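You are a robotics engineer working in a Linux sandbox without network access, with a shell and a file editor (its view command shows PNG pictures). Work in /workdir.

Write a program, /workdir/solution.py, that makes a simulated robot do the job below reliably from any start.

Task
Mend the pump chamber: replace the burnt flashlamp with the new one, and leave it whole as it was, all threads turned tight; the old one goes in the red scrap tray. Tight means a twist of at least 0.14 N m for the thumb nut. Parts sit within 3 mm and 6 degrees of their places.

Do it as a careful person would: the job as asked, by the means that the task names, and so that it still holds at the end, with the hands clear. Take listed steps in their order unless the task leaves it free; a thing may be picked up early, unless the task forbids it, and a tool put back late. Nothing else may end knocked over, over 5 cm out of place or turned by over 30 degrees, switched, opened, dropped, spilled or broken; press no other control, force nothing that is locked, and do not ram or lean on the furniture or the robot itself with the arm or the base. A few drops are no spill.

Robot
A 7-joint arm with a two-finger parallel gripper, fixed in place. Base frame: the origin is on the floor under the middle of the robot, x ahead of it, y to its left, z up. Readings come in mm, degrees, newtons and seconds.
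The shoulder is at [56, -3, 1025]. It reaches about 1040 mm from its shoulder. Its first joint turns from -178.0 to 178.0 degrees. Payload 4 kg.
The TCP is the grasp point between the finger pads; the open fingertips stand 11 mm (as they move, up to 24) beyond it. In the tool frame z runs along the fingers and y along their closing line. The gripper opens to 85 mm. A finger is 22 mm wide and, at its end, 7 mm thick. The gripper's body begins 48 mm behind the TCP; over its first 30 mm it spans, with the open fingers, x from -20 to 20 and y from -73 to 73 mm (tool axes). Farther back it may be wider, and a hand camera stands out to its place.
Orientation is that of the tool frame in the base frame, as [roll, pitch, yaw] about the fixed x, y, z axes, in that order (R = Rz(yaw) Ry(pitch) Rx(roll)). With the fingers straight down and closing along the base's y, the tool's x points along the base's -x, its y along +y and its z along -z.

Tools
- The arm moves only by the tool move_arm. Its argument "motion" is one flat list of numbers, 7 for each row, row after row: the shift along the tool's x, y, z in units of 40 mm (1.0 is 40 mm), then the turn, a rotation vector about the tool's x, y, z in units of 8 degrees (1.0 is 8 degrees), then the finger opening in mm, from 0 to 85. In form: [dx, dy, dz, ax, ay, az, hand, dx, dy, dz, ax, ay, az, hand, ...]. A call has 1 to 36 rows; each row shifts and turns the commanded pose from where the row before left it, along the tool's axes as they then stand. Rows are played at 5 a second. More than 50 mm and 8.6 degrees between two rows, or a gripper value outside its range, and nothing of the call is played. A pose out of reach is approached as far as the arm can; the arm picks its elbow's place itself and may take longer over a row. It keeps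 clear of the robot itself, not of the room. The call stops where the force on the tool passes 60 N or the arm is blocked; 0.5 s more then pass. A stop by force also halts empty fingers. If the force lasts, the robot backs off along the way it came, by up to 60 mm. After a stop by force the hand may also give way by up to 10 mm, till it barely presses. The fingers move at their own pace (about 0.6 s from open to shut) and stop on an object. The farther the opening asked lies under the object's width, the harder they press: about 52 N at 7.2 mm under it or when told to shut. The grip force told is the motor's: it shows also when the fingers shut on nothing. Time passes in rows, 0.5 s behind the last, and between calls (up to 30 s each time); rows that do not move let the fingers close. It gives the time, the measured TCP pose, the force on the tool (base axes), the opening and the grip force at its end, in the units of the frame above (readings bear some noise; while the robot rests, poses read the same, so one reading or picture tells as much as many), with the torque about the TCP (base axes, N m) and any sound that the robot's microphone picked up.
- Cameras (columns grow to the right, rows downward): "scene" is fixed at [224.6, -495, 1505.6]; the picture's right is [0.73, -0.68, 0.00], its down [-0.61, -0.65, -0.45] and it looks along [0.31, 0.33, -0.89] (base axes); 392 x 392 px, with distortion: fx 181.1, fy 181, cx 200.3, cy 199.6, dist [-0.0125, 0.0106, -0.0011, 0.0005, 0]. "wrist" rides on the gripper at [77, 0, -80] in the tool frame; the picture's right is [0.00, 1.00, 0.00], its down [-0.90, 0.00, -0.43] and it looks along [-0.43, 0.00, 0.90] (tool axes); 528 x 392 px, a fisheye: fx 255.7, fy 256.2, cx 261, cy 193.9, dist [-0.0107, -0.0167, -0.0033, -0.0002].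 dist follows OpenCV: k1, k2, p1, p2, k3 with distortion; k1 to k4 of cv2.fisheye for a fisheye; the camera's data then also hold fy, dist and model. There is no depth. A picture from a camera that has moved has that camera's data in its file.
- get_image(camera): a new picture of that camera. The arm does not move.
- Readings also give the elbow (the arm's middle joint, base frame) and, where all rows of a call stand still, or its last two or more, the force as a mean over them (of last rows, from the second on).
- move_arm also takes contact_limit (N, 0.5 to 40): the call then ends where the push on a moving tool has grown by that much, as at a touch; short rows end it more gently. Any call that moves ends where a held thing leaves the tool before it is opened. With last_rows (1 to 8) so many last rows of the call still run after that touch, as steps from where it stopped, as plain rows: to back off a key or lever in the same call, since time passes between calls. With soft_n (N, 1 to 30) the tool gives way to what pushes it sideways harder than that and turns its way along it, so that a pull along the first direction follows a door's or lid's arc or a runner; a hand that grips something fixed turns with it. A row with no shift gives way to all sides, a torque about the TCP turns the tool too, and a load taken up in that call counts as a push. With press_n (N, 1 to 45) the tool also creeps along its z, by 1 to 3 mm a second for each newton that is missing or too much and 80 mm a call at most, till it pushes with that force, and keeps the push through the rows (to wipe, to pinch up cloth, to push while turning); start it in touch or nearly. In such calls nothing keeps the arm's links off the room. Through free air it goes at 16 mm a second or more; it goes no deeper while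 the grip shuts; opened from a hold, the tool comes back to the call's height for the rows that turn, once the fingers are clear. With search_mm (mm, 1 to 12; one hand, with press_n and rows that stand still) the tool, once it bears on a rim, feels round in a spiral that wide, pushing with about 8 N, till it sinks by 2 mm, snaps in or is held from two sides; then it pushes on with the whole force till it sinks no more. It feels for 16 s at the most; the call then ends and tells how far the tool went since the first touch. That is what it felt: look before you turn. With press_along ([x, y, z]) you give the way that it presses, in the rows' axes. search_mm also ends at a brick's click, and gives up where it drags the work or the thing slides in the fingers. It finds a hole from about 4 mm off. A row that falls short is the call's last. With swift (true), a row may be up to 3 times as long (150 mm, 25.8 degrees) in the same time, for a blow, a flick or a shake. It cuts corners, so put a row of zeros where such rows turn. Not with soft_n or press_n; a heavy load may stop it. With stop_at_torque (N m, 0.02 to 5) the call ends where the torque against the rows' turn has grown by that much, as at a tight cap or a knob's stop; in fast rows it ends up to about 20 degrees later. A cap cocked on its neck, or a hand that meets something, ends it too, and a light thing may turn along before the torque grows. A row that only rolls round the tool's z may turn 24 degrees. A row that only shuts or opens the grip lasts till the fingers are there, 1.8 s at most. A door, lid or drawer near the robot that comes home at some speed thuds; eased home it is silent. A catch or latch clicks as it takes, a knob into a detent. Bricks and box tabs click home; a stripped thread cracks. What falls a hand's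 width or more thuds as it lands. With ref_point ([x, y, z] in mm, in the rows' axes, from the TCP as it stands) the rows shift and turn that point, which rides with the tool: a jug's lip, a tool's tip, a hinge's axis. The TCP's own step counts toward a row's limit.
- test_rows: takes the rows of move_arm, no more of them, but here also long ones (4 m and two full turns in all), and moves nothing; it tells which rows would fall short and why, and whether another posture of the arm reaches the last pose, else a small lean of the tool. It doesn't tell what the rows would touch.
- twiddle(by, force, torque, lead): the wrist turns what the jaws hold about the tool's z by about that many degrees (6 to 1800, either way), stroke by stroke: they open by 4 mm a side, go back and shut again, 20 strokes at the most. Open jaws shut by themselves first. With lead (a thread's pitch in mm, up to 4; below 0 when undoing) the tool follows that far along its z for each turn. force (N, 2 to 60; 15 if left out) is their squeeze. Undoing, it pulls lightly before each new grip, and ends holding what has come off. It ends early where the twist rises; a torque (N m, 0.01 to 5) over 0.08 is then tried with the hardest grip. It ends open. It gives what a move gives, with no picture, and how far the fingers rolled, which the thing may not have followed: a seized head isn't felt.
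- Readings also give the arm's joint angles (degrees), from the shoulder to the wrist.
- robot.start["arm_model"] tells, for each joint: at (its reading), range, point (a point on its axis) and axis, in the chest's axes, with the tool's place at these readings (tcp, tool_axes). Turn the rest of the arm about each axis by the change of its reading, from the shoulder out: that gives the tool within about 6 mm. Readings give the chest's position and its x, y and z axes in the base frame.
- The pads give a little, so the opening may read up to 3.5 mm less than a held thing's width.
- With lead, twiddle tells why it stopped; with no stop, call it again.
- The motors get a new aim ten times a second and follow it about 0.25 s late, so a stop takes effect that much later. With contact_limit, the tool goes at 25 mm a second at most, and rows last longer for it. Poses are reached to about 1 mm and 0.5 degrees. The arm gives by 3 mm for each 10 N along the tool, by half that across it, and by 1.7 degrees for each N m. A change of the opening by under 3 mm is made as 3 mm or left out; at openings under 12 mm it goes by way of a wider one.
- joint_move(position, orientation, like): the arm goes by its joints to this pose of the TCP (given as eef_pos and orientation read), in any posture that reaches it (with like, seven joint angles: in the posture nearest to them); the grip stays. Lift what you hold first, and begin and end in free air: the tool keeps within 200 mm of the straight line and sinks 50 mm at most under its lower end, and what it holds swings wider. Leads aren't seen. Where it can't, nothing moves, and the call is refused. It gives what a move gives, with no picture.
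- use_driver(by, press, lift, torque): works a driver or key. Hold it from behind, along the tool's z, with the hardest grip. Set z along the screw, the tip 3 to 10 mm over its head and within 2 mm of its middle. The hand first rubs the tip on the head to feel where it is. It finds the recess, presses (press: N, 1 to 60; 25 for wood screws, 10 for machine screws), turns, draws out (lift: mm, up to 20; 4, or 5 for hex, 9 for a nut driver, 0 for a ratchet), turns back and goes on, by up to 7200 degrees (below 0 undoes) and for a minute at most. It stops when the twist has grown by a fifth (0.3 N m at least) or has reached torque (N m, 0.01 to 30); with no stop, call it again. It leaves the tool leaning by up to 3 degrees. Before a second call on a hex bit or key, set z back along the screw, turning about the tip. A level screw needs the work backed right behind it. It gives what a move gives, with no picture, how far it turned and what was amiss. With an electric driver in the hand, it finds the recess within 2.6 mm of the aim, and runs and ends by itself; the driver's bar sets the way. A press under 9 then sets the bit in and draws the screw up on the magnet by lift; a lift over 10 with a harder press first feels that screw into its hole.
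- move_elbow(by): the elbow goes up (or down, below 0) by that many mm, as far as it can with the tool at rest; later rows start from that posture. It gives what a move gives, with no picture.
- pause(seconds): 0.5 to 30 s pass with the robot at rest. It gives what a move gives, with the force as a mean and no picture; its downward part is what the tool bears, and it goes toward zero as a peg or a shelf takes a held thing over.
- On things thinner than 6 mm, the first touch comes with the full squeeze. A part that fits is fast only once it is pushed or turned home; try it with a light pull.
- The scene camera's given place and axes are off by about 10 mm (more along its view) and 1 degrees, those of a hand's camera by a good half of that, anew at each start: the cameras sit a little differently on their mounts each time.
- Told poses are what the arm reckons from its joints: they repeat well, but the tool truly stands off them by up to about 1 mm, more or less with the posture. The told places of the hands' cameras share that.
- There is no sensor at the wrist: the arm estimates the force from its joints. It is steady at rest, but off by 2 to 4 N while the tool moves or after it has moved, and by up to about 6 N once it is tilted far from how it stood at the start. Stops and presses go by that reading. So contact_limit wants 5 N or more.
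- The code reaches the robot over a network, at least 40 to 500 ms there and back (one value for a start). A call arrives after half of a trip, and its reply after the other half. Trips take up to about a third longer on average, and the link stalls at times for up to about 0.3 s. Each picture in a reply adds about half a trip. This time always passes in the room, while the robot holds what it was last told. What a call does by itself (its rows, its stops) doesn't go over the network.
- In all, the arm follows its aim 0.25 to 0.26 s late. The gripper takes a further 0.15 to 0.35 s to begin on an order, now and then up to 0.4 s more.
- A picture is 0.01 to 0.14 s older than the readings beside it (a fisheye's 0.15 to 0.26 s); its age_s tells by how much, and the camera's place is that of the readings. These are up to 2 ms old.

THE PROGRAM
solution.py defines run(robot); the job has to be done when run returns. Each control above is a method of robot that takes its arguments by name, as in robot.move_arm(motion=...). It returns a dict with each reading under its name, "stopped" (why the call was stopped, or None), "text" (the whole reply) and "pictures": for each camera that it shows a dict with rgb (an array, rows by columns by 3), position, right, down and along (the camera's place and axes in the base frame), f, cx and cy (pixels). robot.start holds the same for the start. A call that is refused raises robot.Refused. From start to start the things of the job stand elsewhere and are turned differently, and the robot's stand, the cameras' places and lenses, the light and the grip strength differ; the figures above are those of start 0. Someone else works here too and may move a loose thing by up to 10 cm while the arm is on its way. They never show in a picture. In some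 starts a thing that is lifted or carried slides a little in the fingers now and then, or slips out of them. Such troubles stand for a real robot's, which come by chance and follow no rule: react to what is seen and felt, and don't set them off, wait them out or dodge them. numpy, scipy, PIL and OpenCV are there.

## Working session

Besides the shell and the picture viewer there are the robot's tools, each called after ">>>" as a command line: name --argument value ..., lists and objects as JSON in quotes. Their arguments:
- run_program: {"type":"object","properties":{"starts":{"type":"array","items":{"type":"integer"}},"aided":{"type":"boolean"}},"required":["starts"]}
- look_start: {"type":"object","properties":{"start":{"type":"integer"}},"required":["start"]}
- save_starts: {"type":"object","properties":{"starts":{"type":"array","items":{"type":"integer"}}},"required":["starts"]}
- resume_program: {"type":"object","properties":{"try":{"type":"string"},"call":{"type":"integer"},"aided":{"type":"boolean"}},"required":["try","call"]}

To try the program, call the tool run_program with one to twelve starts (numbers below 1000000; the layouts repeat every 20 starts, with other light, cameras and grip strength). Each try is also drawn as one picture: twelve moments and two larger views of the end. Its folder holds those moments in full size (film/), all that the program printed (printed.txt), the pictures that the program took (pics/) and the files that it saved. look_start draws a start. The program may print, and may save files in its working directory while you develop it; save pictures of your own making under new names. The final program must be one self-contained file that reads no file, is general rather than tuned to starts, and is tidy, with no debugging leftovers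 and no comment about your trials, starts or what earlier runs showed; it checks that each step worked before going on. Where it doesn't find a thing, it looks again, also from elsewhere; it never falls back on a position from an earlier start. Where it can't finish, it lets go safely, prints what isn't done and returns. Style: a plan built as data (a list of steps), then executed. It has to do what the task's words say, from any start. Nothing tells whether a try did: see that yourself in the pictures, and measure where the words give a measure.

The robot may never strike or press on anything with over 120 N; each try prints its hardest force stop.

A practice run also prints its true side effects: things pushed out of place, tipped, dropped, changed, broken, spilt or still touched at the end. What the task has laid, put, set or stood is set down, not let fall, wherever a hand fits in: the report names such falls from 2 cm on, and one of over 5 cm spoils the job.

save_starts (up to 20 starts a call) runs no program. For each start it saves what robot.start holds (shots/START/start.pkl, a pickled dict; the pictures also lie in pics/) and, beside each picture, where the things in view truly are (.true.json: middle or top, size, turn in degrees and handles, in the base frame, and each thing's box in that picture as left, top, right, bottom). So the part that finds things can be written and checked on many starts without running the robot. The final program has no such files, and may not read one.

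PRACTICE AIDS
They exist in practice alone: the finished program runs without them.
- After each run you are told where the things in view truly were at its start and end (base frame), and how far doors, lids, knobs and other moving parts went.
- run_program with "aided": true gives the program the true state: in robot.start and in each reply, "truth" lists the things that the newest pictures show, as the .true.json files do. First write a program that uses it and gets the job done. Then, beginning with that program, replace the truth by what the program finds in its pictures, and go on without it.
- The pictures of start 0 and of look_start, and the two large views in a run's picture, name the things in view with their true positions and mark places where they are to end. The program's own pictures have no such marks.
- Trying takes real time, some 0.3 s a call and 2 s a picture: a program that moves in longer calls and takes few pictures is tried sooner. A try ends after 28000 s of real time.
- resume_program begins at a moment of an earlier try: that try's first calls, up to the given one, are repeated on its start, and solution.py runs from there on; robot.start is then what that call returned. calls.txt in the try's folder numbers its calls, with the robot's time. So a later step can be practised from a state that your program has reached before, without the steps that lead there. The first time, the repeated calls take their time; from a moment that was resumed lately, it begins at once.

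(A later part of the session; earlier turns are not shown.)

```bash
cd /workdir && sed -n 420,850p dev/job.py
```

```text
def walled_points(kind, axis):
    """A point for each 2 square mm of a part's middle plane that has a wall to be gripped on either side."""
    half, across = np.array(kind.size) / 2, np.eye(3)[axis]
    points = lattice([(-extent, extent) for extent in (half - 1) * (1 - across)], 1.4).reshape(-1, 3)
    walls = np.array([points + side * (half - 2) * across for side in (1, -1)])
    walled = np.any([solid.holds(walls) for solid in kind.fallen or kind.solids], 0)
    if kind.hollow:
        walled &= ~kind.hollow.holds(walls)
    return points[walled.all(0)]


def gives_hold(kind, tool, axis):
    """How many square mm of a part's walls the pads have in a tool pose; none if the hand itself would hit it."""
    size = np.array(kind.size)
    hand = hand_points(size[axis] + 16)
    if (np.abs(tool.place(hand[hand[:, 2] <= -14])) < size / 2).all(1).any():
        return 0
    x, _, z = tool.local(walled_points(kind, axis)).T
    return 2 * np.sum((np.abs(x) < 10) & (z > -13) & (z < fingertip(size[axis]) - 2))


@functools.lru_cache
def square_grasps(kind):
    """The ways to hold a part squarely across two of its faces, with the fingertips at its middle."""
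    size, grasps = np.array(kind.size), []
    holds = (0, size[0] / 2 - 20, 20 - size[0] / 2) if size[0] > 60 else (0,)
    for axis, side, angle, hold in itertools.product(np.flatnonzero(size < 60), (1, -1), range(0, 360, 15), holds):
        across, width = side * np.eye(3)[axis], size[axis]
        toward = turn(angle * across) @ np.roll(across, 1)
        middle = np.array([hold, 0, kind.waist]) * (across == 0)
        tool = Pose(middle - fingertip(width) * toward, np.column_stack([np.cross(across, toward), across, toward]))
        area = gives_hold(kind, tool, axis)
        if area >= 30:
            grasps.append(Grasp(tool, width, width + 16, width - 12, depth=46, risk=40 / area))
    return grasps


def best_slide(part, room, blocks, chamber, cell=4, cells=30):
    """The tool pose on top of a part and the shifts that slide it well away from all else, if that gains room."""
    shifts = lattice([(-cell * cells, cell * cells)] * 2 + [(0, 0)], cell)[:, :, 0] @ chamber.R.T
    places, start = Pose(part.pose.p + shifts, part.pose.R), (cells, cells)
    gap = least_gap([body_block(part.kind, places)], blocks)
    outward = (chamber.local(places.p)[..., :2] - np.max(BENCH, 1) + 25).max(-1)
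    passable = (gap > min(gap[start], 2) - 1) & (outward < max(outward[start], 0) + 1)
    height = body_block(part.kind, part.pose).high - part.pose.p[2] + fingertip(0)
    best, most = None, 4
    for roll in (90, 180, 270, 0, 45, 135, 225, 315):
        tool = Pose(places.p + height * UP, hand_axes(chamber.yaw + roll))
        crowding = np.where(passable & comes_easily(tool), room.crowding(tool, 0), np.inf)
        toll = np.where(crowding < Room.BLOCKED, 0.3 + crowding / 10 + 0.3 * (gap < 3), np.inf)
        cost = np.where(shifts.any(-1), np.inf, toll)
        for _ in range(cells):
            cost = np.minimum(cost, ndimage.minimum_filter(cost, 3) + toll)
        gain = np.minimum(gap, 36) - gap[start] - cost - np.linalg.norm(shifts, axis=-1) / 50
        if gain.max() > most:
            way = [np.unravel_index(gain.argmax(), gain.shape)]
            while way[0] != start:
                around = itertools.product(*[(i, max(i - 1, 0), min(i + 1, 2 * cells)) for i in way[0]])
                way.insert(0, min(around, key=cost.__getitem__))
            best, most = (Pose(tool.p[start], tool.R), np.diff([shifts[at] for at in way], axis=0)), gain.max()
    return best


def best_roll(part, room, blocks):
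    """The tool pose on top of a lamp and the shifts that roll it away from what it lies by, if that gains room."""
    level, height = Pose(part.pose.p, yawed(part.pose.yaw)), 5 + fingertip(0)

    def gap(aside, length):
        return least_gap([Block(level @ Pose([0, aside, 0]), length, 12, -5, 6)], blocks)

    best, most = None, 1
    for side, roll, along, behind in itertools.product((1, -1), (90, 270), (0, 30, -30), np.arange(3, 20, 0.5)):
        rolled = behind - 0.5       # the fingertips go twice as far, so that their rear edge catches up with its top
        first, soon, last = [level @ Pose([along, side * (11 - behind + shift), height], hand_axes(roll))
                             for shift in (0, 3, 2 * rolled)]
        if least_gap([Block(first, 22, 14, -fingertip(0))], blocks) > 1.2 and comes_easily(first):
            crowding = max(room.crowding(soon, 0), room.crowding(last, 0))
            gain = min(gap(side * rolled, 60), 40) - gap(0, 60) - crowding ** 2 / 4 - abs(along) / 60
            if gain > most and gap(side * rolled, 154) > min(gap(0, 154), 1) - 1:
                best, most = (first, [(last.p - first.p) / 8] * 8), gain
    return best


class Righting:
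    """The cheapest series of grasps and places on the bench by which a part comes to stand upright and free."""

    def __init__(self, part, room, blocks, chamber):
        kind, grasps = part.kind, square_grasps(part.kind)
        self.part, self.room, self.ways = part, room, []    # each way to lie, with all the spots that are free for it
        spots = lattice([np.add(span, (25, -25)) for span in BENCH] + [(0, 0)], 17)[::2].reshape(-1, 3)
        spots = chamber.place(spots)
        for yaw, quarter in itertools.product((0, 30, 60), QUARTER_TURNS):
            lying = kind.laid_flat(Pose(chamber.p, yawed(chamber.yaw + yaw) @ quarter), room.floor)
            way = Pose(np.c_[spots[:, :2], np.full(len(spots), lying.p[2])], lying.R)
            body = chamber.local(way.p[:, None] + body_points(kind) @ way.R.T)[..., :2]
            on_bench = (np.abs(body - np.mean(BENCH, 1)) < np.ptp(BENCH, axis=1) / 2 + 5).all((1, 2))
            free = on_bench & (least_gap([body_block(kind, way)], blocks) > 14)
            self.ways += [Pose(way.p[free], way.R)] * int(free.any())
        self.places = [Pose(position, way.R) for way in self.ways for position in way.p]
        efforts = np.array([self.efforts(grasp) for grasp in grasps])
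        from_above = [grasp.pose.R[2, 2] < -0.99 and abs(grasp.pose.R[1, 1]) > 0.99 and abs(grasp.pose.p[0]) < 1
                      for grasp in grasps]
        self.to_go = np.where([place.tilt < 1 for place in self.places], efforts[from_above].min(0), np.inf)
        for _ in range(4):
            self.after_grasp = (efforts + self.to_go).min(1)
            self.to_go = np.minimum(self.to_go, (efforts + self.after_grasp[:, None]).min(0))

    def effort(self, grasp, pose):
        """How hard a grasp is to take or give up with the part in a pose (or in each of many places)."""
        tool = Pose(pose.p + pose.R @ grasp.pose.p, pose.R @ grasp.pose.R)
        camera_rise, slant, downward = tool.R[2] * [1, 1, -1]
        lever = np.linalg.norm((pose.R @ grasp.pose.place([0, 0, fingertip(grasp.width)]))[:2])
        if downward < -0.01 or camera_rise < -0.6 or abs(slant) > 0.72 or lever > 32:
            return np.full(tool.p.shape[:-1], np.inf)
        effort = 2 - downward + 2 * abs(slant) + lever / 60 + grasp.risk + self.room.crowding(tool, grasp.opening)
        return np.where(comes_easily(tool), effort, np.inf)

    def efforts(self, grasp):
        return np.concatenate([self.effort(grasp, way) for way in self.ways])

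    def first_grasp(self):
        """The grasp to begin with; the fingers open less wide if room is short."""
        part = self.part
        cost, grasp = min(((self.effort(grasp, part.pose) + part.doubt(grasp, part.pose) + after, grasp)
                           for wide, after in zip(square_grasps(part.kind), self.after_grasp)
                           for grasp in (wide, replace(wide, opening=wide.width + 8, risk=wide.risk + 0.8))),
                          key=lambda option: option[0])
        if np.isinf(cost):
            raise Trouble(f"the {part.name} lies where the hand cannot take it")
        return grasp

    def place_for(self, grasp):
        """Where and how to set down the part that is held by a grasp."""
        cost = self.efforts(grasp) + self.to_go
        cost += [np.linalg.norm(place.p - self.part.pose.p) / 500 for place in self.places]
        if np.isinf(cost.min()):
            raise Trouble(f"there is no room to turn the {self.part.name} over")
        return self.places[cost.argmin()]


# ------------------------------------------------------------------------------------------------------- the job


class Job:
    def __init__(self, robot):
        self.arm = Arm(robot)
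        self.parts = {name: Part(name, kind) for name, (kind, _) in PARTS.items()}
        self.chamber = self.tray = self.bench = None
        self.held = self.grasp = None       # the part in the fingers, and how it was taken
        self.in_hand = None                 # its pose in the tool's axes
        self.bad_spots = []
        self.lookouts = itertools.cycle(LOOKOUTS)
        self.rng = np.random.default_rng(0)

    # Getting about

    def raised_clear(self, way, points, relief):
        """The poses of a move, raised so that some points that ride with the tool pass over a relief."""
        straight = np.array([pose.p[2] for pose in way])
        needed = straight - [relief.headroom(pose.place(points)) for pose in way] + TRAVEL_GAP
        kept = [0, -1] if self.held else slice(None)
        needed[kept] = np.maximum(needed, straight)[kept]
        rows_apart = np.abs(np.subtract.outer(range(len(way)), range(len(way))))
        heights = (needed - 25 * np.maximum(rows_apart - 1, 0)).max(1)
        return [within_reach(pose.raised(rise)) for pose, rise in zip(way, heights - straight)]

    def way_to(self, goal):
        """The poses of a move over all that stands between. A load goes the lowest way, so that it cannot fall far."""
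        if not self.held:
            return self.raised_clear(self.arm.line_to(goal, 35), np.vstack([hand_points(85), hand_points(20)]),
                                     self.relief(15, None, TRAVEL_HEIGHT - TRAVEL_GAP))
        load, relief = self.in_hand.place(body_points(self.held.kind)), self.relief(15, self.held, self.held.kind.carry)
        ends = self.chamber.local([self.arm.tool.p, goal.p])
        detours = [()] + [self.chamber.place(ends * [1, 0, 1] + [0, lane, 0]) for lane in LANES]
        ways = [self.raised_clear(self.arm.line_to(goal, 15, via), np.vstack([hand_points(self.grasp.opening), load]),
                                  relief) for via in detours]
        return min(ways, key=lambda way: sum(1600 + (pose.place(load)[:, 2].min() - self.bench) ** 2 for pose in way))

    def unwind(self):
        """Lifts the hand high and takes it to a plain posture, for when a joint has come near its end."""
        roll, *_ = roll_and_lean(self.arm.tool, 0)
        high = within_reach(Pose([*self.arm.tool.p[:2], self.bench + 280], hand_axes(roll)))
        self.arm.follow(self.arm.line_to(high, 20))
        if self.arm.tool.p[2] > self.bench + 200:
            self.arm.swing_to((SHOULDER + yawed(bearing(high.p)) @ [480, 0, high.p[2] - SHOULDER[2]]).tolist())

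    def cross_to(self, goal):
        """Brings the tool over a pose, as low as the way there allows."""
        for tries in range(4):
            if tries == 2 or self.arm.twisted and not self.held:
                self.unwind()
            way = self.way_to(goal)
            if not self.arm.is_at(way[0]):
                self.arm.follow(self.arm.line_to(way[0], 15 if self.held else 35))
            if self.arm.is_at(way[0]):
                self.arm.follow([self.arm.tool] + way[1:])
                if self.arm.is_at(way[-1]):
                    return
        raise Trouble("a place is out of reach")

    def travel(self, goal, opening=None):
        """Takes the empty hand up, across and down to a pose; the fingers are set before the way down."""
        tool = self.arm.tool
        if np.linalg.norm((goal.p - tool.p)[:2]) > 15 or np.linalg.norm(tool.step_to(goal)[3:]) > 10:
            self.cross_to(goal)
        if opening is not None and opening != self.arm.opening:
            self.arm.set_fingers(opening)
        if not self.arm.is_at(goal):
            self.arm.go(goal)

    def tool_for(self, pose, height=0):
        """The tool pose that puts the held part so far over a pose."""
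        return (pose @ self.in_hand.inverse()).raised(height)

    # Looking

    def look_from(self, tool):
        """Takes a picture from a tool pose, or from as much higher as there is room."""
        room = self.relief(25, self.held).headroom(within_reach(tool).place(hand_points(85)))
        tool = within_reach(tool.raised(max(20 - room, 0)))
        if self.held:
            self.cross_to(tool)
        else:
            self.travel(tool, 85)
        return self.arm.look()

    def view_from_above(self, place, height):
        distance = np.clip(np.hypot(*(place - SHOULDER)[:2]) - 60, 250, None)
        position = SHOULDER * [1, 1, 0] + yawed(bearing(place)) @ [distance, 0, self.bench + height]
        return self.look_from(Pose(position, hand_axes(180 + bearing(place), SURVEY_LEAN)))

    def survey(self, centre, radius):
        """Yields pictures of the bench round a place, each from another side."""
        for side in ((0.4, 0, 0), (-0.4, 0, 0), (0, 0.5, 0), (0, -0.5, 0), (-0.9, 0, 0), (0.9, 0, 0)):
            yield self.view_from_above(centre + radius * self.chamber.R @ side, 130 + 0.4 * radius)

    def views_round(self, place):
        """Close pictures of a place from four sides."""
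        rolls = [bearing(place) + roll for roll in (45, 135, 225, 315)]
        position = np.array([*place[:2], max(self.bench + 136, place[2] + 80)])
        return [self.look_from(Pose(position - 35 * yawed(roll)[:, 0], hand_axes(roll))) for roll in rolls]

    def settled(self, part, pose):
        """A seen pose, made exact if the part lies about flat on the bench, in the tray, in its seat or at its home."""
        level = self.level_under(pose)
        for place in (part.seat, part.home):
            if place and np.linalg.norm(place.p - pose.p) < 12:
                level = place.p[2] - part.kind.size[2] / 2
        flat = part.kind.laid_flat(pose, level)
        step = pose.step_to(flat)
        return flat if np.linalg.norm(step[:3]) < 3.5 and np.linalg.norm(step[3:]) < 6 else pose

    def over_tray(self, points):
        return (np.abs(self.tray.local(points)[..., :2]) < np.array(TRAY.size[:2]) / 2).all()

    def level_under(self, pose):
        return self.bench + TRAY_FLOOR * self.over_tray(pose.p)

    def gone_from(self, shot, part):
        """How much of a part's top a shot should show, yet shows in another colour."""
        points = part.pose.place(0.8 * body_points(part.kind, 5))
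        top = points[points[:, 2] > part.pose.p[2]]
        rays = top[:, None] + np.linspace(0.02, 0.6, 40)[:, None] * (shot.camera.p - top)[:, None]
        in_view = shot.shows(top) & (self.relief(0, part).headroom(rays) > 0)
        return np.mean(in_view & (part.kind.colour(shot.sample(shot.project(top)[None]))[0] < 0.3))

    def take_stock(self, shots, part):
        """Follows the parts that were set aside near one, as they may have been moved. Tells whether any is lost."""
        for other in self.parts.values():
            near = np.linalg.norm(other.pose.p - part.pose.p) < 120 + other.kind.size[0] / 2
            if near and not (other is part or other.kind in LAMPS or other.in_chamber):
                pose, share = fit(shots, other.solids, other.pose, other.kind.level_sigma(other.pose, 5, 5))
                if share > SEEN:
                    other.pose = self.settled(other, pose)
                elif share < 0.3 and np.mean([self.gone_from(shot, other) for shot in shots]) > 0.17:
                    other.lost = True
        return any(other.lost for other in self.parts.values())

    def find_level(self, kind, centre, radius, levels, strayed_from=()):
        """Seeks a lamp or the tray round centre from more and more sides. One that has strayed may lie aslant."""
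        length, width, height = kind.size
        sigma, shots = kind.sigma(8, 8, 8, 6, 6, 8) if strayed_from else kind.sigma(8, 8, 0.5, 0, 0, 8), []
        for shot in self.survey(centre, radius):
            shots = shots[-1:] + [shot]
            if len(shots) > 1:
                guesses = seek(shots, (length, width, height / 5), kind.colour, centre, radius, levels)
                fits = [fit(shots, kind.solids, guess, sigma) for guess in (*guesses, *strayed_from)]
                poses = [pose for pose, share in fits if share > 0.5]
                if poses:
                    return max(poses, key=lambda pose: evidence(shots, kind.solids, pose))
        return None

    def guesses(self, part, shots, centre, radius):
        """Rough poses round centre at which the shots show a part's colour where no other part accounts for it."""
        kind, span = part.kind, radius + np.linalg.norm(part.kind.size) / 2
        grid = lattice([centre[0] + [-span, span], centre[1] + [-span, span],
                        (self.bench, self.bench + max(130, kind.size[0] + 15))],
                       np.clip(span / 35, 2, min(kind.size) / 4.5))
        filled = carve(shots, kind.colour, grid)
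        for other in self.parts.values():
            if other is not part and other.kind not in LAMPS:
                filled[(np.abs(other.pose.local(grid)) < np.array(other.kind.size) / 2 + 3).all(-1)] = 0
        return tumble(grid, filled, kind.fallen or kind.solids, self.rng)

    def identify(self, part, shots, place):
        """The pose, any way up, in which close shots show a part near a place; None if they show it in none."""
        kind, solids, size = part.kind, part.kind.fallen or part.kind.solids, np.array(part.kind.size)
        corners, tried, found = np.vstack([solid.points for solid in solids]), [], []

        def weigh(guess):
            if not any(kind.alike(guess, other) for other in tried):
                tried.append(guess)
                pose, share = fit(shots, solids, guess, kind.sigma(4, 4, 4, 10, 10, 10))
                sunk = pose.place(corners)[:, 2].min() < self.bench - 2.5
                found.append((evidence(shots, solids, pose) * (0.3 if sunk else 0.9), share, pose))
                flat = kind.laid_flat(pose, self.level_under(pose))
                pose, share = fit(shots, solids, flat, kind.level_sigma(flat, 4, 8), (6, 3, 1.5))
                found.append((evidence(shots, solids, pose), share, pose))

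        for guess in [part.pose] + self.guesses(part, shots, place, 20):
            if len(tried) < 9:
                weigh(guess)
        best = max(found, key=lambda entry: entry[0])[2]
        for quarter in QUARTER_TURNS:
            if np.abs(np.abs(quarter) @ size - size).max() < 15:
                weigh(Pose(best.p, best.R @ quarter))
        score, share, pose = max(found, key=lambda entry: entry[0])
        others = [other for other in self.parts.values() if other is not part and other.kind is kind]
        mistaken = any(np.linalg.norm(pose.p - other.pose.p) < 12 for other in others)
        return pose if share > SEEN and score > 50 and not mistaken else None

    def find_loose(self, part):
        """Seeks a part that may have fallen over, first where it was and then all over the bench."""
        centre = part.pose.p
        near = self.views_round(centre)
        self.take_stock(near, part)
        for radius in (100, 300):
            shots, places = near if radius < 200 else list(itertools.islice(self.survey(centre, radius), 4)), []
            for guess in self.guesses(part, shots, centre, radius):
                if len(places) < 3 and all(np.linalg.norm(guess.p - p) > 15 + max(part.kind.size) / 2 for p in places):
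                    places.append(guess.p)
                    close = near if np.linalg.norm((guess.p - centre)[:2]) < 30 else self.views_round(guess.p)
                    pose = self.identify(part, close, guess.p)
                    if pose:
                        return pose
        return None

    def search(self, part):
        """Finds a part anew that is not where or as it was."""
        kind = part.kind
        if kind in LAMPS:
            heights = np.arange(self.bench + kind.size[2] / 2, part.seat.p[2] + kind.entry + 8, 10)
            pose = (self.find_level(kind, part.pose.p, 140, heights, [part.pose])
                    or self.find_level(kind, part.pose.p, 300, heights, [part.pose]))
        else:
            pose = self.find_loose(part)
        if not pose:
            raise Trouble(f"the {part.name} is nowhere to be seen")
        if kind.round_about == 2:
            across = pose.local(pose.p + (np.cross(UP, pose.R[:, 2]) if 10 < pose.tilt < 170 else part.seat.R[:, 1]))
            pose = pose.nudged([0, 0, 0, 0, 0, np.degrees(np.arctan2(-across[0], across[1]))])
        elif pose.R[:, 0] @ part.pose.R[:, 0] < 0:
            pose = pose.nudged([0, 0, 0, 0, 0, 180])
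        part.pose, part.lost = self.settled(part, pose), False

    def confirm(self, part, reaches=(8, 4, 2, 1.5)):
        """Takes a picture, tells whether the part is about where it is thought to be, and refines that place.

        Less of it has to show if it was doubted before and then found again.
        """
        pose, share = fit([self.arm.look()], part.solids, part.pose, part.kind.level_sigma(part.pose, 4, 3), reaches)
        there = share > SEEN - 0.06 * len(part.misses[:3]) and np.linalg.norm(pose.p - part.pose.p) < 10
        if there:
            part.pose = pose
        return there

    def check_load(self):
        """Makes sure that the part is still held, and follows it if it has slid in the fingers."""
        kind = self.held.kind
        if self.arm.width < self.grasp.squeeze + 2:
            raise Dropped("it is no longer in the fingers")
        expected = self.arm.tool @ self.in_hand
        slack = (1.5, 0.1, 0.4, 0, 0.3, 0) if kind in LAMPS else (1 if self.grasp.plain else 3, 0.1, 3, 0, 3, 0)
        sigma = kind.sigma(*(np.reshape(slack, (2, 3)) @ np.abs(self.in_hand.R).round(1)).ravel())
        pose, share = fit([self.arm.look()], self.held.solids, expected, sigma, (12, 6, 3, 1.5))
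        slide = expected.step_to(pose)
        if share > SEEN and (np.linalg.norm(slide[:3]) > 1.2 or np.linalg.norm(slide[3:]) > 2):
            self.in_hand = self.arm.tool.inverse() @ pose

    def is_seated(self, part, slack=2.0):
        """Looks whether a part lies in its seat, a lamp from both ends; if it seems not to, from further along too."""
        kind, lamp, shots = part.kind, part.kind in LAMPS, []
        sigma = kind.sigma(1, 1, 2, 0, 1, 1) if lamp else kind.sigma(0.7, 1, 3, 2, 2, 1)
        ends = np.outer([1, -1], [kind.size[0] / 2 * lamp, 0, 0])
        for along, roll in [(0, 0)] + [(0, 180)] * lamp + [(45, 0)]:
            self.travel(within_reach(part.seat @ Pose([along, 0, kind.grip + 50], hand_axes(roll))))
            shots.append(self.arm.look())
            pose, share = fit(shots, kind.solids, part.seat, sigma)
            off = part.seat.local(pose.place(ends)) - ends
            in_place = max(off.max(), (off * [-1, -1, -0.5]).max()) < slack
            if len(shots) > lamp and share > 0.35 and in_place and pose.tilt < 3:
                part.pose = part.seat
                return True
        return False

    # Room

    def obstacles(self, without=None):
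        groups = (self.chamber, FIXTURES), (self.tray, TRAY_WALLS), (self.parts["new lamp"].home, LAMP_REST)
        blocks = [Block(pose @ Pose([x, y, 0]), length, width, BENCH_LEVEL, top)
                  for pose, group in groups if pose for x, y, length, width, top in group]
        return blocks + [body_block(part.kind, part.pose) for part in self.parts.values() if part is not without]

    def relief(self, margin, without=None, floor=0):
        return Relief(self.obstacles(without), margin, self.chamber.p, self.bench + floor)

    def room(self, part):
        return Room(self.obstacles(part), self.chamber.p, self.bench)

    def off_limits(self):
        """Where nothing is to be set down."""
        lamps = [lamp_block(part.pose) for part in self.parts.values() if part.kind in LAMPS]
        return self.bad_spots + lamps + [body_block(TRAY, self.tray), Block(self.parts["new lamp"].home, 172, 52, -30)]

    def righting(self, part):
        return Righting(part, self.room(part), self.obstacles(part) + self.off_limits(), self.chamber)

    def free_spot(self, part):
        """The nearest place on the bench where a part and the hand round it are well clear of everything, if any."""
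        kind, lamp, cover = part.kind, self.parts["new lamp"], self.parts["cover"]
        length, width, height = kind.size
```

```bash
cd /workdir && sed -n 850,1269p dev/job.py
```

```text
        length, width, height = kind.size
        (x0, x1), (y0, y1) = STORE
        x, y = (v.ravel() for v in np.meshgrid(np.arange(x0 + length / 2, x1 - length / 2, 3.0),
                                               np.arange(y1 - width / 2, y0 + width / 2, -3.0)))
        spots = Pose(self.chamber.place(np.c_[x, y, np.full(len(x), BENCH_LEVEL + height / 2)]), self.chamber.R)
        standing = self.obstacles(part)
        wanted = self.off_limits() + hand_blocks(NEW_LAMP, lamp.pose) + hand_blocks(OLD_LAMP, self.tray)
        room = self.free_spot(cover) if kind is NUT and cover.in_chamber else None
        if room:
            wanted += [body_block(COVER, room), sight_block(COVER, room)] + hand_blocks(COVER, room)
        gap = np.minimum(least_gap(hand_blocks(kind, spots) + [sight_block(kind, spots)], standing),
                         least_gap([body_block(kind, spots)], standing + wanted) - 5)
        stretch = overreach(Pose(spots.p + [0, 0, kind.grip + 50], DOWN))
        if kind is COVER:
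            cost = np.hypot(0.3 * x, y1 - y)
        else:
            along = -170 if kind is NUT else self.chamber.local(part.seat.p)[0]
            cost = np.hypot(0.8 * (x - along), y) + 2 * np.maximum(np.maximum(x - x1, y - y1) + 45, 0)
        cost += 10 * np.maximum(12 - gap, 0) + np.maximum(stretch + 80, 0) + 1e5 * ((gap < 2) | (stretch > 0))
        return Pose(spots.p[cost.argmin()], spots.R) if cost.min() < 1e5 else None

    # Picking up

    def ways_round(self, kind, pose):
        """A lamp's pose turned, the least first, so that the hand over it is within reach and the range of its roll."""
        if not 20 < (pose.yaw - bearing(pose.p)) % 360 <= 200:
            pose = pose.nudged([0, 0, 0, 0, 0, 180])
        leaned = [pose.nudged([0, 0, 0, lean, 0, 0]) for lean in sorted(range(-30, 31, 2), key=abs)]
        return [way for way in leaned if overreach((way @ kind.plain_grasp().pose).raised(45)) < 0] or [pose]

    def choose_grasp(self, part):
        """The plain grasp if the part stands upright with room for the hand, else the first of those that right it."""
        kind, room = part.kind, self.room(part)

        def cost(pose, grasp):
            return room.crowding(pose @ grasp.pose, grasp.opening) + grasp.risk + part.doubt(grasp, pose)

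        if kind in LAMPS:
            ways = self.ways_round(kind, part.pose)
            grasps = [replace(kind.plain_grasp(along=along), opening=opening)
                      for along in (0, 18, -18, 36, -36) for opening in (kind.opening, 19)]
            part.pose, grasp = (ways[0], grasps[0]) if part.in_chamber else min(
                itertools.product(ways, grasps), key=lambda option: cost(*option) + option[0].tilt / 15)
            return grasp
        if part.in_chamber:
            return kind.plain_grasp()
        handy = part.pose.tilt < 4 and overreach((part.pose @ kind.plain_grasp().pose).raised(45)) < 0
        for angle in (0, 45, -45, 90, 135, 180) if kind is NUT else (0, 180):
            in_range = 15 < (part.pose.yaw + angle - bearing(part.pose.p)) % 360 < 345
            if handy and in_range and cost(part.pose, kind.plain_grasp(angle)) < Room.BLOCKED:
                if kind is NUT:
                    part.pose, angle = part.pose.nudged([0, 0, 0, 0, 0, angle]), 0
                return kind.plain_grasp(angle)
        return self.righting(part).first_grasp()

    def clear_round(self, lamp):
        """Moves the nearest part that was set aside away from a lamp. Tells whether there was one."""
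        for other in sorted(self.parts.values(), key=lambda other: np.linalg.norm(other.pose.p - lamp.pose.p)):
            in_the_way = body_block(other.kind, other.pose).gap(lamp_block(lamp.pose)) < 0
            if in_the_way and not (other.kind in LAMPS or other.in_chamber) and self.free_spot(other):
                self.take_off(other)
                return True
        return False

    def make_room(self, part):
        """Slides or rolls a part free under the shut fingertips. Tells whether there was more room to be had."""
        if body_block(part.kind, part.pose).low > self.level_under(part.pose) + 3:
            return False
        around = self.room(part), self.obstacles(part)
        slide = best_roll(part, *around) if part.kind in LAMPS else best_slide(part, *around, self.chamber)
        if not slide:
            return part.kind in LAMPS and self.clear_round(part)
        tool, shifts = slide
        self.travel(tool.raised(25), 0)
        self.arm.line_up(tool.raised(25))
        part.lost = True
        if self.arm.sink(self.arm.tool.p[2] - fingertip(0) - self.bench - 4, 6):
            self.arm.drag(shifts, 8)
        self.arm.go(Pose([*self.arm.tool.p[:2], tool.p[2] + 25], tool.R), step=10)
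        return True

    def approach(self, part, grasp):
        """Brings the open fingers round a part, looking at it on the way. Tells whether it is between them."""
        def backed_off(distance):
            return part.pose @ grasp.pose @ Pose([0, 0, -distance])

        def there():
            return self.confirm(part) or part.in_chamber and not (part.handled or part.misses)

        if not there():
            return False
        if not self.arm.go(backed_off(grasp.depth), step=5, contact_limit=9) and there():
            self.arm.go(backed_off(0), step=5, contact_limit=9)
            self.confirm(part, (5, 2, 1.5))
            if np.linalg.norm(self.arm.tool.p - backed_off(0).p) < 3:
                return True
        self.arm.go(self.arm.tool @ Pose([0, 0, -grasp.depth]), step=10)
        return False

    def turn_nut(self, part, **arguments):
        """One spell of strokes on a nut on its stud. Gives why they stopped and how far the fingers rolled."""
        stopped = self.arm.call("twiddle", **arguments)
        rolled = re.search(r"fingers rolled: -?([\d.]+)", self.arm.reply["text"])
        if "nothing" in stopped:
            part.lost = True
            raise Trouble(f"the fingers have lost the {part.name}")
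        if "no room" in stopped:
            self.arm.set_fingers(part.kind.opening)
            self.arm.go(Pose([*part.seat.p[:2], self.arm.tool.p[2]], part.seat.R @ DOWN))
        return stopped, float(rolled.group(1)) if rolled else 0.0

    def unscrew(self, part):
        force = 30
        for _ in range(8):
            stopped, _ = self.turn_nut(part, by=-1800, force=force, lead=-THREAD_PITCH)
            if "come off" in stopped:
                self.arm.opening = part.kind.squeeze
                return
            if stopped:
                force = 60
        raise Trouble(f"the {part.name} does not come off")

    def pick_up(self, part, grasp):
        """Shuts the fingers on the part that is between them, frees it and lifts it a little."""
        kind, in_chamber = part.kind, part.in_chamber
        if not part.handled and part.home:
            part.home = kind.laid_flat(part.pose, part.pose.p[2] - kind.size[2] / 2)
        elif not part.handled and kind not in LAMPS and np.linalg.norm(part.pose.p - part.seat.p) < 3:
            part.seat.p[:2] = part.pose.p[:2]       # the seat as the camera sees it from the gripping pose
        part.handled = True
        if kind is NUT and in_chamber:
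            self.unscrew(part)
            in_hand, sigma = grasp.pose.inverse(), (1, 0.5, 3, 0, 0, 0)
        else:
            self.arm.set_fingers(grasp.squeeze)
            in_hand = (self.arm.tool.inverse() @ part.pose).squared_to(np.array([0.0, 1.0, 0.0]))
            in_hand.p[1], sigma = 0, (1.5, 1, 0.2, 0, 0, 0.1)
        if not max(grasp.width - 4, grasp.squeeze + 2) < self.arm.width < grasp.width + 2.5:
            part.lost, part.misses = True, (*part.misses, self.arm.tool)
            self.arm.set_fingers(grasp.opening)
            self.arm.go(self.arm.tool @ Pose([0, 0, -grasp.depth]), step=10)
            raise Trouble(f"the fingers did not close on the {part.name}")
        if grasp.plain:
            tool = self.arm.tool
            pose, share = fit([self.arm.look()], kind.solids, tool @ in_hand, kind.sigma(*sigma), (6, 3, 2, 1.5))
            in_hand = tool.inverse() @ pose if share > SEEN else in_hand
        self.held, self.grasp, self.in_hand, part.misses = part, grasp, in_hand, ()
        self.arm.go(self.arm.tool.raised(10 + in_chamber * kind.entry), step=6)

    def reach_for(self, part, look_round):
        """One try at taking a part, or else at getting it to where the hand has room round it."""
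        for other in self.parts.values():
            if other.lost:
                self.search(other)
        grasp = self.choose_grasp(part)
        aim = part.pose @ grasp.pose
        cramped = self.room(part).crowding(aim, grasp.opening) > Room.CRAMPED or part.pose.tilt < 4 and not grasp.plain
        if cramped and self.make_room(part):
            return
        self.travel(within_reach(aim @ Pose([0, 0, -grasp.depth - 35])), grasp.opening)
        if look_round and self.take_stock([self.arm.look()], part):
            return
        if self.approach(part, grasp):
            self.pick_up(part, grasp)
        else:
            part.lost, part.misses = True, (*part.misses, aim)

    def fetch(self, part):
        """Takes a part in the plain grasp, wherever it is and however it lies, unless it is so held already."""
        for tries in range(12):
            if self.held is part and self.grasp.plain:
                return
            if self.held:
                self.set_aside()
            self.reach_for(part, look_round=tries == 0)
        raise Trouble(f"the fingers do not get round the {part.name}")

    # Setting down

    def lower_onto(self, pose):
        """Lowers the held part until it bears. Gives how far over the pose that is."""
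        height = self.arm.tool.p[2] - self.tool_for(pose).p[2]
        if not self.arm.sink(height + 10, 6 if self.grasp.plain and self.held.kind is not COVER else 8):
            self.check_load()
            raise Trouble(f"nothing bears the {self.held.name} there")
        return self.arm.tool.p[2] - self.tool_for(pose).p[2]

    def let_go(self, opening=None):
        """Opens the fingers and draws them back off the part."""
        self.held.pose, self.held = self.arm.tool @ self.in_hand, None
        self.arm.set_fingers(opening or self.grasp.opening)
        self.arm.go(self.arm.tool @ Pose([0, 0, -self.grasp.depth - 4]), step=10)

    def set_down(self, pose, opening=None):
        """Sets the held part down on a level place, unless something is in the way there."""
        part, slack = self.held, 7 if self.grasp.plain else 15
        self.cross_to(self.tool_for(pose))
        self.check_load()
        if self.arm.go(self.tool_for(pose, slack + 1), step=5, contact_limit=8) or self.lower_onto(pose) > slack:
            self.bad_spots.append(body_block(part.kind, pose))
            self.arm.go(self.arm.tool.raised(12), step=6)
            raise Trouble(f"something is in the way of the {part.name}")
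        if part.kind in LAMPS and pose.tilt > 3:
            self.arm.go(self.arm.tool.raised(2))
        self.let_go(opening)
        part.pose = Pose([*part.pose.p[:2], pose.p[2]], part.pose.squared_to(UP).R)

    def set_aside(self):
        """Sets the held part down out of the way; one that had fallen over, a step nearer to standing upright."""
        part = self.held
        if not self.grasp.plain:
            self.set_down(self.righting(part).place_for(replace(self.grasp, pose=self.in_hand.inverse())))
            part.lost = part.pose.p[2] < self.bench + 35    # seen afresh, unless it is too tall to look at from above
            return
        place = self.ways_round(part.kind, part.home)[0] if part.home else self.free_spot(part)
        if not place:
            raise Trouble(f"there is no room for the {part.name}")
        self.set_down(place)
        if not self.confirm(part):
            self.search(part)

    def insert(self, seat):
        """Lowers the held part into a seat; where it bears too early, lifts it and tries a little to the side."""
        part, kind = self.held, self.held.kind
        self.cross_to(self.tool_for(seat, kind.entry + 10))
        for nudge in NUDGES:
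            self.check_load()
            aim = seat @ Pose(nudge)
            if not self.arm.go(self.tool_for(aim, kind.gate + 3), step=3, contact_limit=7):
                self.arm.line_up(self.tool_for(aim, kind.gate + 3))
                if self.lower_onto(aim) < kind.seated:
                    return
            height = self.arm.tool.p[2] - self.tool_for(seat).p[2]
            self.arm.go(self.arm.tool.raised(max(6, kind.gate + 5 - height)), step=5)
        self.arm.go(self.tool_for(seat, kind.entry + 15), step=6)
        raise Trouble(f"the {part.name} does not go into its seat")

    def press_home(self, part, snaps):
        """Presses on a clip with the shut fingertips until it is heard to snap."""
        over = part.seat @ Pose([0, 0, part.kind.size[2] / 2 + fingertip(0) + 4], DOWN)
        self.arm.set_fingers(0)
        self.arm.go(over, step=5)
        for force in (20, 30, 40, 45):
            self.arm.play([np.zeros(6)] * 10, press_n=force)
            if self.arm.snaps > snaps:
                break
        self.arm.go(over.raised(15), step=5)
        if self.arm.snaps == snaps:
            raise Trouble(f"the {part.name} does not snap in")

    def screw_down(self, part):
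        """Turns the held nut until it has stood the torque twice and goes no further, or else three times."""
        part.pose, self.held, stands = part.seat, None, 0
        for _ in range(10):
            stopped, rolled = self.turn_nut(part, by=1800, force=30, lead=THREAD_PITCH, torque=NUT_TORQUE)
            stands += "torque" in stopped or "too hard" in stopped
            if stands > 2 or stands > 1 and rolled < 30:
                break
        self.arm.set_fingers(part.kind.opening)
        self.arm.go(self.arm.tool.raised(35), step=10)
        if stands < 2:
            part.lost = True
            raise Trouble(f"the {part.name} does not come tight")

    # The steps

    def spot_chamber(self):
        """A first, rough pose of the chamber, by the label on its cover, once two views agree on it."""
        seen = []
        for x, y in itertools.islice(self.lookouts, len(LOOKOUTS)):
            self.arm.swing_to([x, y, 1185])
            shots = [self.arm.look()]
            guesses = seek(shots, (85, 28, 24), YELLOW.mask, shots[0].camera.p, 300, range(880, 1020, 12))[:3]
            fits = [fit(shots, COVER.solids, guess, [10, 10, 20, 0, 0, 8], (10, 5, 3, 1.5)) for guess in guesses]
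            poses = [pose for pose, share in fits if share > 0.35]
            for pose, other in itertools.product(poses, seen):
                if np.linalg.norm(pose.p - other.p) < 35:
                    return Pose((pose.p + other.p) / 2, pose.R @ yawed(180 * (pose.local(SHOULDER)[1] < 0))), shots
            seen += poses
        raise Trouble("the chamber is nowhere to be seen")

    def measure_chamber(self, _):
        """Finds the chamber, and from views all round it both its pose and the camera's seat on its mount."""
        self.arm.mount[:] = 0
        (chamber, shots), sigma = self.spot_chamber(), [10, 10, 10, 0, 0, 3]
        for position, roll, lean in CALIBRATION_VIEWS + WORKING_VIEWS:
            self.arm.go(within_reach(chamber @ Pose(position, hand_axes(roll, lean))))
            shots.append(self.arm.look())
            chamber, share = fit(shots, SHUT_CHAMBER, chamber, sigma, (30, 20, 10, 6, 3, 1.5), calibrate=True)
            if share < np.interp(len(shots), [2, 8], [0.35, 0.6]):
                raise Trouble("the views of the chamber do not agree")
        chamber, _ = fit(shots[1:], SHUT_CHAMBER, chamber, sigma, (3, 2, 1.5), calibrate=True)
        self.chamber, _ = fit(shots[-len(WORKING_VIEWS):], SHUT_CHAMBER, chamber, [1, 1, 0, 0, 0, 0.3], (2, 1.5))
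        self.bench = self.chamber.p[2] + BENCH_LEVEL
        for name, (_, seat) in PARTS.items():
            self.parts[name].pose = self.parts[name].seat = self.chamber @ Pose(seat)

    def find_on_bench(self, kind, levels, name):
        for centre in ((-190, 70, 0), (190, 70, 0), (-190, -200, 0)):
            pose = self.find_level(kind, self.chamber.place(centre), 300, levels)
            if pose:
                return pose
        raise Trouble(f"the {name} is nowhere to be seen")

    def find_tray(self, _=None):
        self.tray = self.find_on_bench(TRAY, [self.bench + TRAY.size[2] / 2], "scrap tray")

    def find_new_lamp(self, part):
        part.pose = part.home = self.find_on_bench(NEW_LAMP, [self.bench + REST_HEIGHT + 6], part.name)

    def take_off(self, part):
        self.fetch(part)
        self.set_aside()

    def scrap(self, part):
        """Lays a lamp in the tray, wherever that stands by now."""
        self.fetch(part)
        for _ in range(3):
            bed = self.ways_round(part.kind, part.kind.laid_flat(self.tray, self.bench + TRAY_FLOOR))[0]
            self.cross_to(self.tool_for(bed, 35))
            pose, share = fit([self.arm.look()], TRAY.solids, self.tray, [5, 5, 0.5, 0, 0, 3], (12, 6, 3, 1.5))
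            if share > 0.3 and np.linalg.norm(pose.p - self.tray.p) < 10:
                break
            self.find_tray()
        self.set_down(bed, opening=19)
        if not self.in_tray(part, self.confirm(part, (12, 6, 3, 1.5))):
            raise Trouble(f"the {part.name} is not in the tray")

    def in_tray(self, part, just_seen=False):
        if not just_seen:
            self.find_tray()
            self.search(part)
        ends = part.pose.place([[-77, 0, 0], [77, 0, 0]])
        return self.over_tray(ends) and ends[:, 2].max() < self.bench + TRAY.size[2]

    def put_on(self, part):
        """Seats a part and makes it fast. After a failed try it is set aside and gripped afresh."""
        if self.held:
            self.set_aside()
        self.fetch(part)
        snaps = self.arm.snaps
        self.insert(part.seat.raised(THREAD_LENGTH * (part.kind is NUT)))
        if part.kind is NUT:
            self.screw_down(part)
        else:
            self.let_go()
        if part.kind is CLIP and self.is_seated(part, slack=3.5):
            self.press_home(part, snaps)
        elif not self.is_seated(part):
            part.lost = True
            raise Trouble(f"the {part.name} does not lie in its seat")

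    def check_scrap(self, part):
        if self.held or not self.in_tray(part):
            self.scrap(part)

    def withdraw(self, _=None):
        self.view_from_above(self.chamber.place([0, 150, 0]), 250)

    # Carrying out a plan

    def attempt(self, action, part):
        """Does one step, afresh after trouble. Gives the last trouble if it never worked."""
        for _ in range(6):
            try:
                return action(self, part)
            except Trouble as trouble:
                last = trouble
                if isinstance(trouble, Dropped) and self.held:
                    self.held.pose, self.held.lost = self.arm.tool @ self.in_hand, True
                    self.held = None
        return last

    def put_down_here(self, _):
        if self.held:
            self.arm.sink(self.arm.tool.p[2] - self.bench, 8)
            self.let_go()

    def give_up(self):
        """Sets down what is held and gets the hand clear."""
        if self.held:
            self.attempt(lambda job, _: job.held and job.set_aside(), None)
        if self.held:
            self.attempt(Job.put_down_here, None)
        if self.bench:
            self.attempt(Job.withdraw, None)


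PLAN = [
    ("measure the chamber", Job.measure_chamber, None),
    ("find the scrap tray", Job.find_tray, None),
    ("find the {}", Job.find_new_lamp, "new lamp"),
    ("unscrew the {}", Job.take_off, "right nut"),
    ("unscrew the {}", Job.take_off, "left nut"),
    ("lift off the {}", Job.take_off, "cover"),
    ("lift off the {}", Job.take_off, "hood"),
    ("pull off the {}", Job.take_off, "left clip"),
    ("pull off the {}", Job.take_off, "right clip"),
    ("lay the {} in the scrap tray", Job.scrap, "burnt lamp"),
    ("lay the {} in the chamber", Job.put_on, "new lamp"),
    ("snap on the {}", Job.put_on, "right clip"),
    ("snap on the {}", Job.put_on, "left clip"),
    ("put on the {}", Job.put_on, "hood"),
    ("put on the {}", Job.put_on, "cover"),
    ("screw the {} tight", Job.put_on, "left nut"),
    ("screw the {} tight", Job.put_on, "right nut"),
    ("see that the {} is still in the tray", Job.check_scrap, "burnt lamp"),
    ("take the hand away", Job.withdraw, None),
]


def run(robot):
    job = Job(robot)
    for index, (_, action, name) in enumerate(PLAN):
        trouble = job.attempt(action, job.parts.get(name))
        if trouble:
            job.give_up()
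            print(f"Stopped, as {trouble}. Not done:", "; ".join(words.format(n) for words, _, n in PLAN[index:]))
            return
    print("The flashlamp is replaced, the chamber is whole and the burnt lamp lies in the scrap tray.")
```

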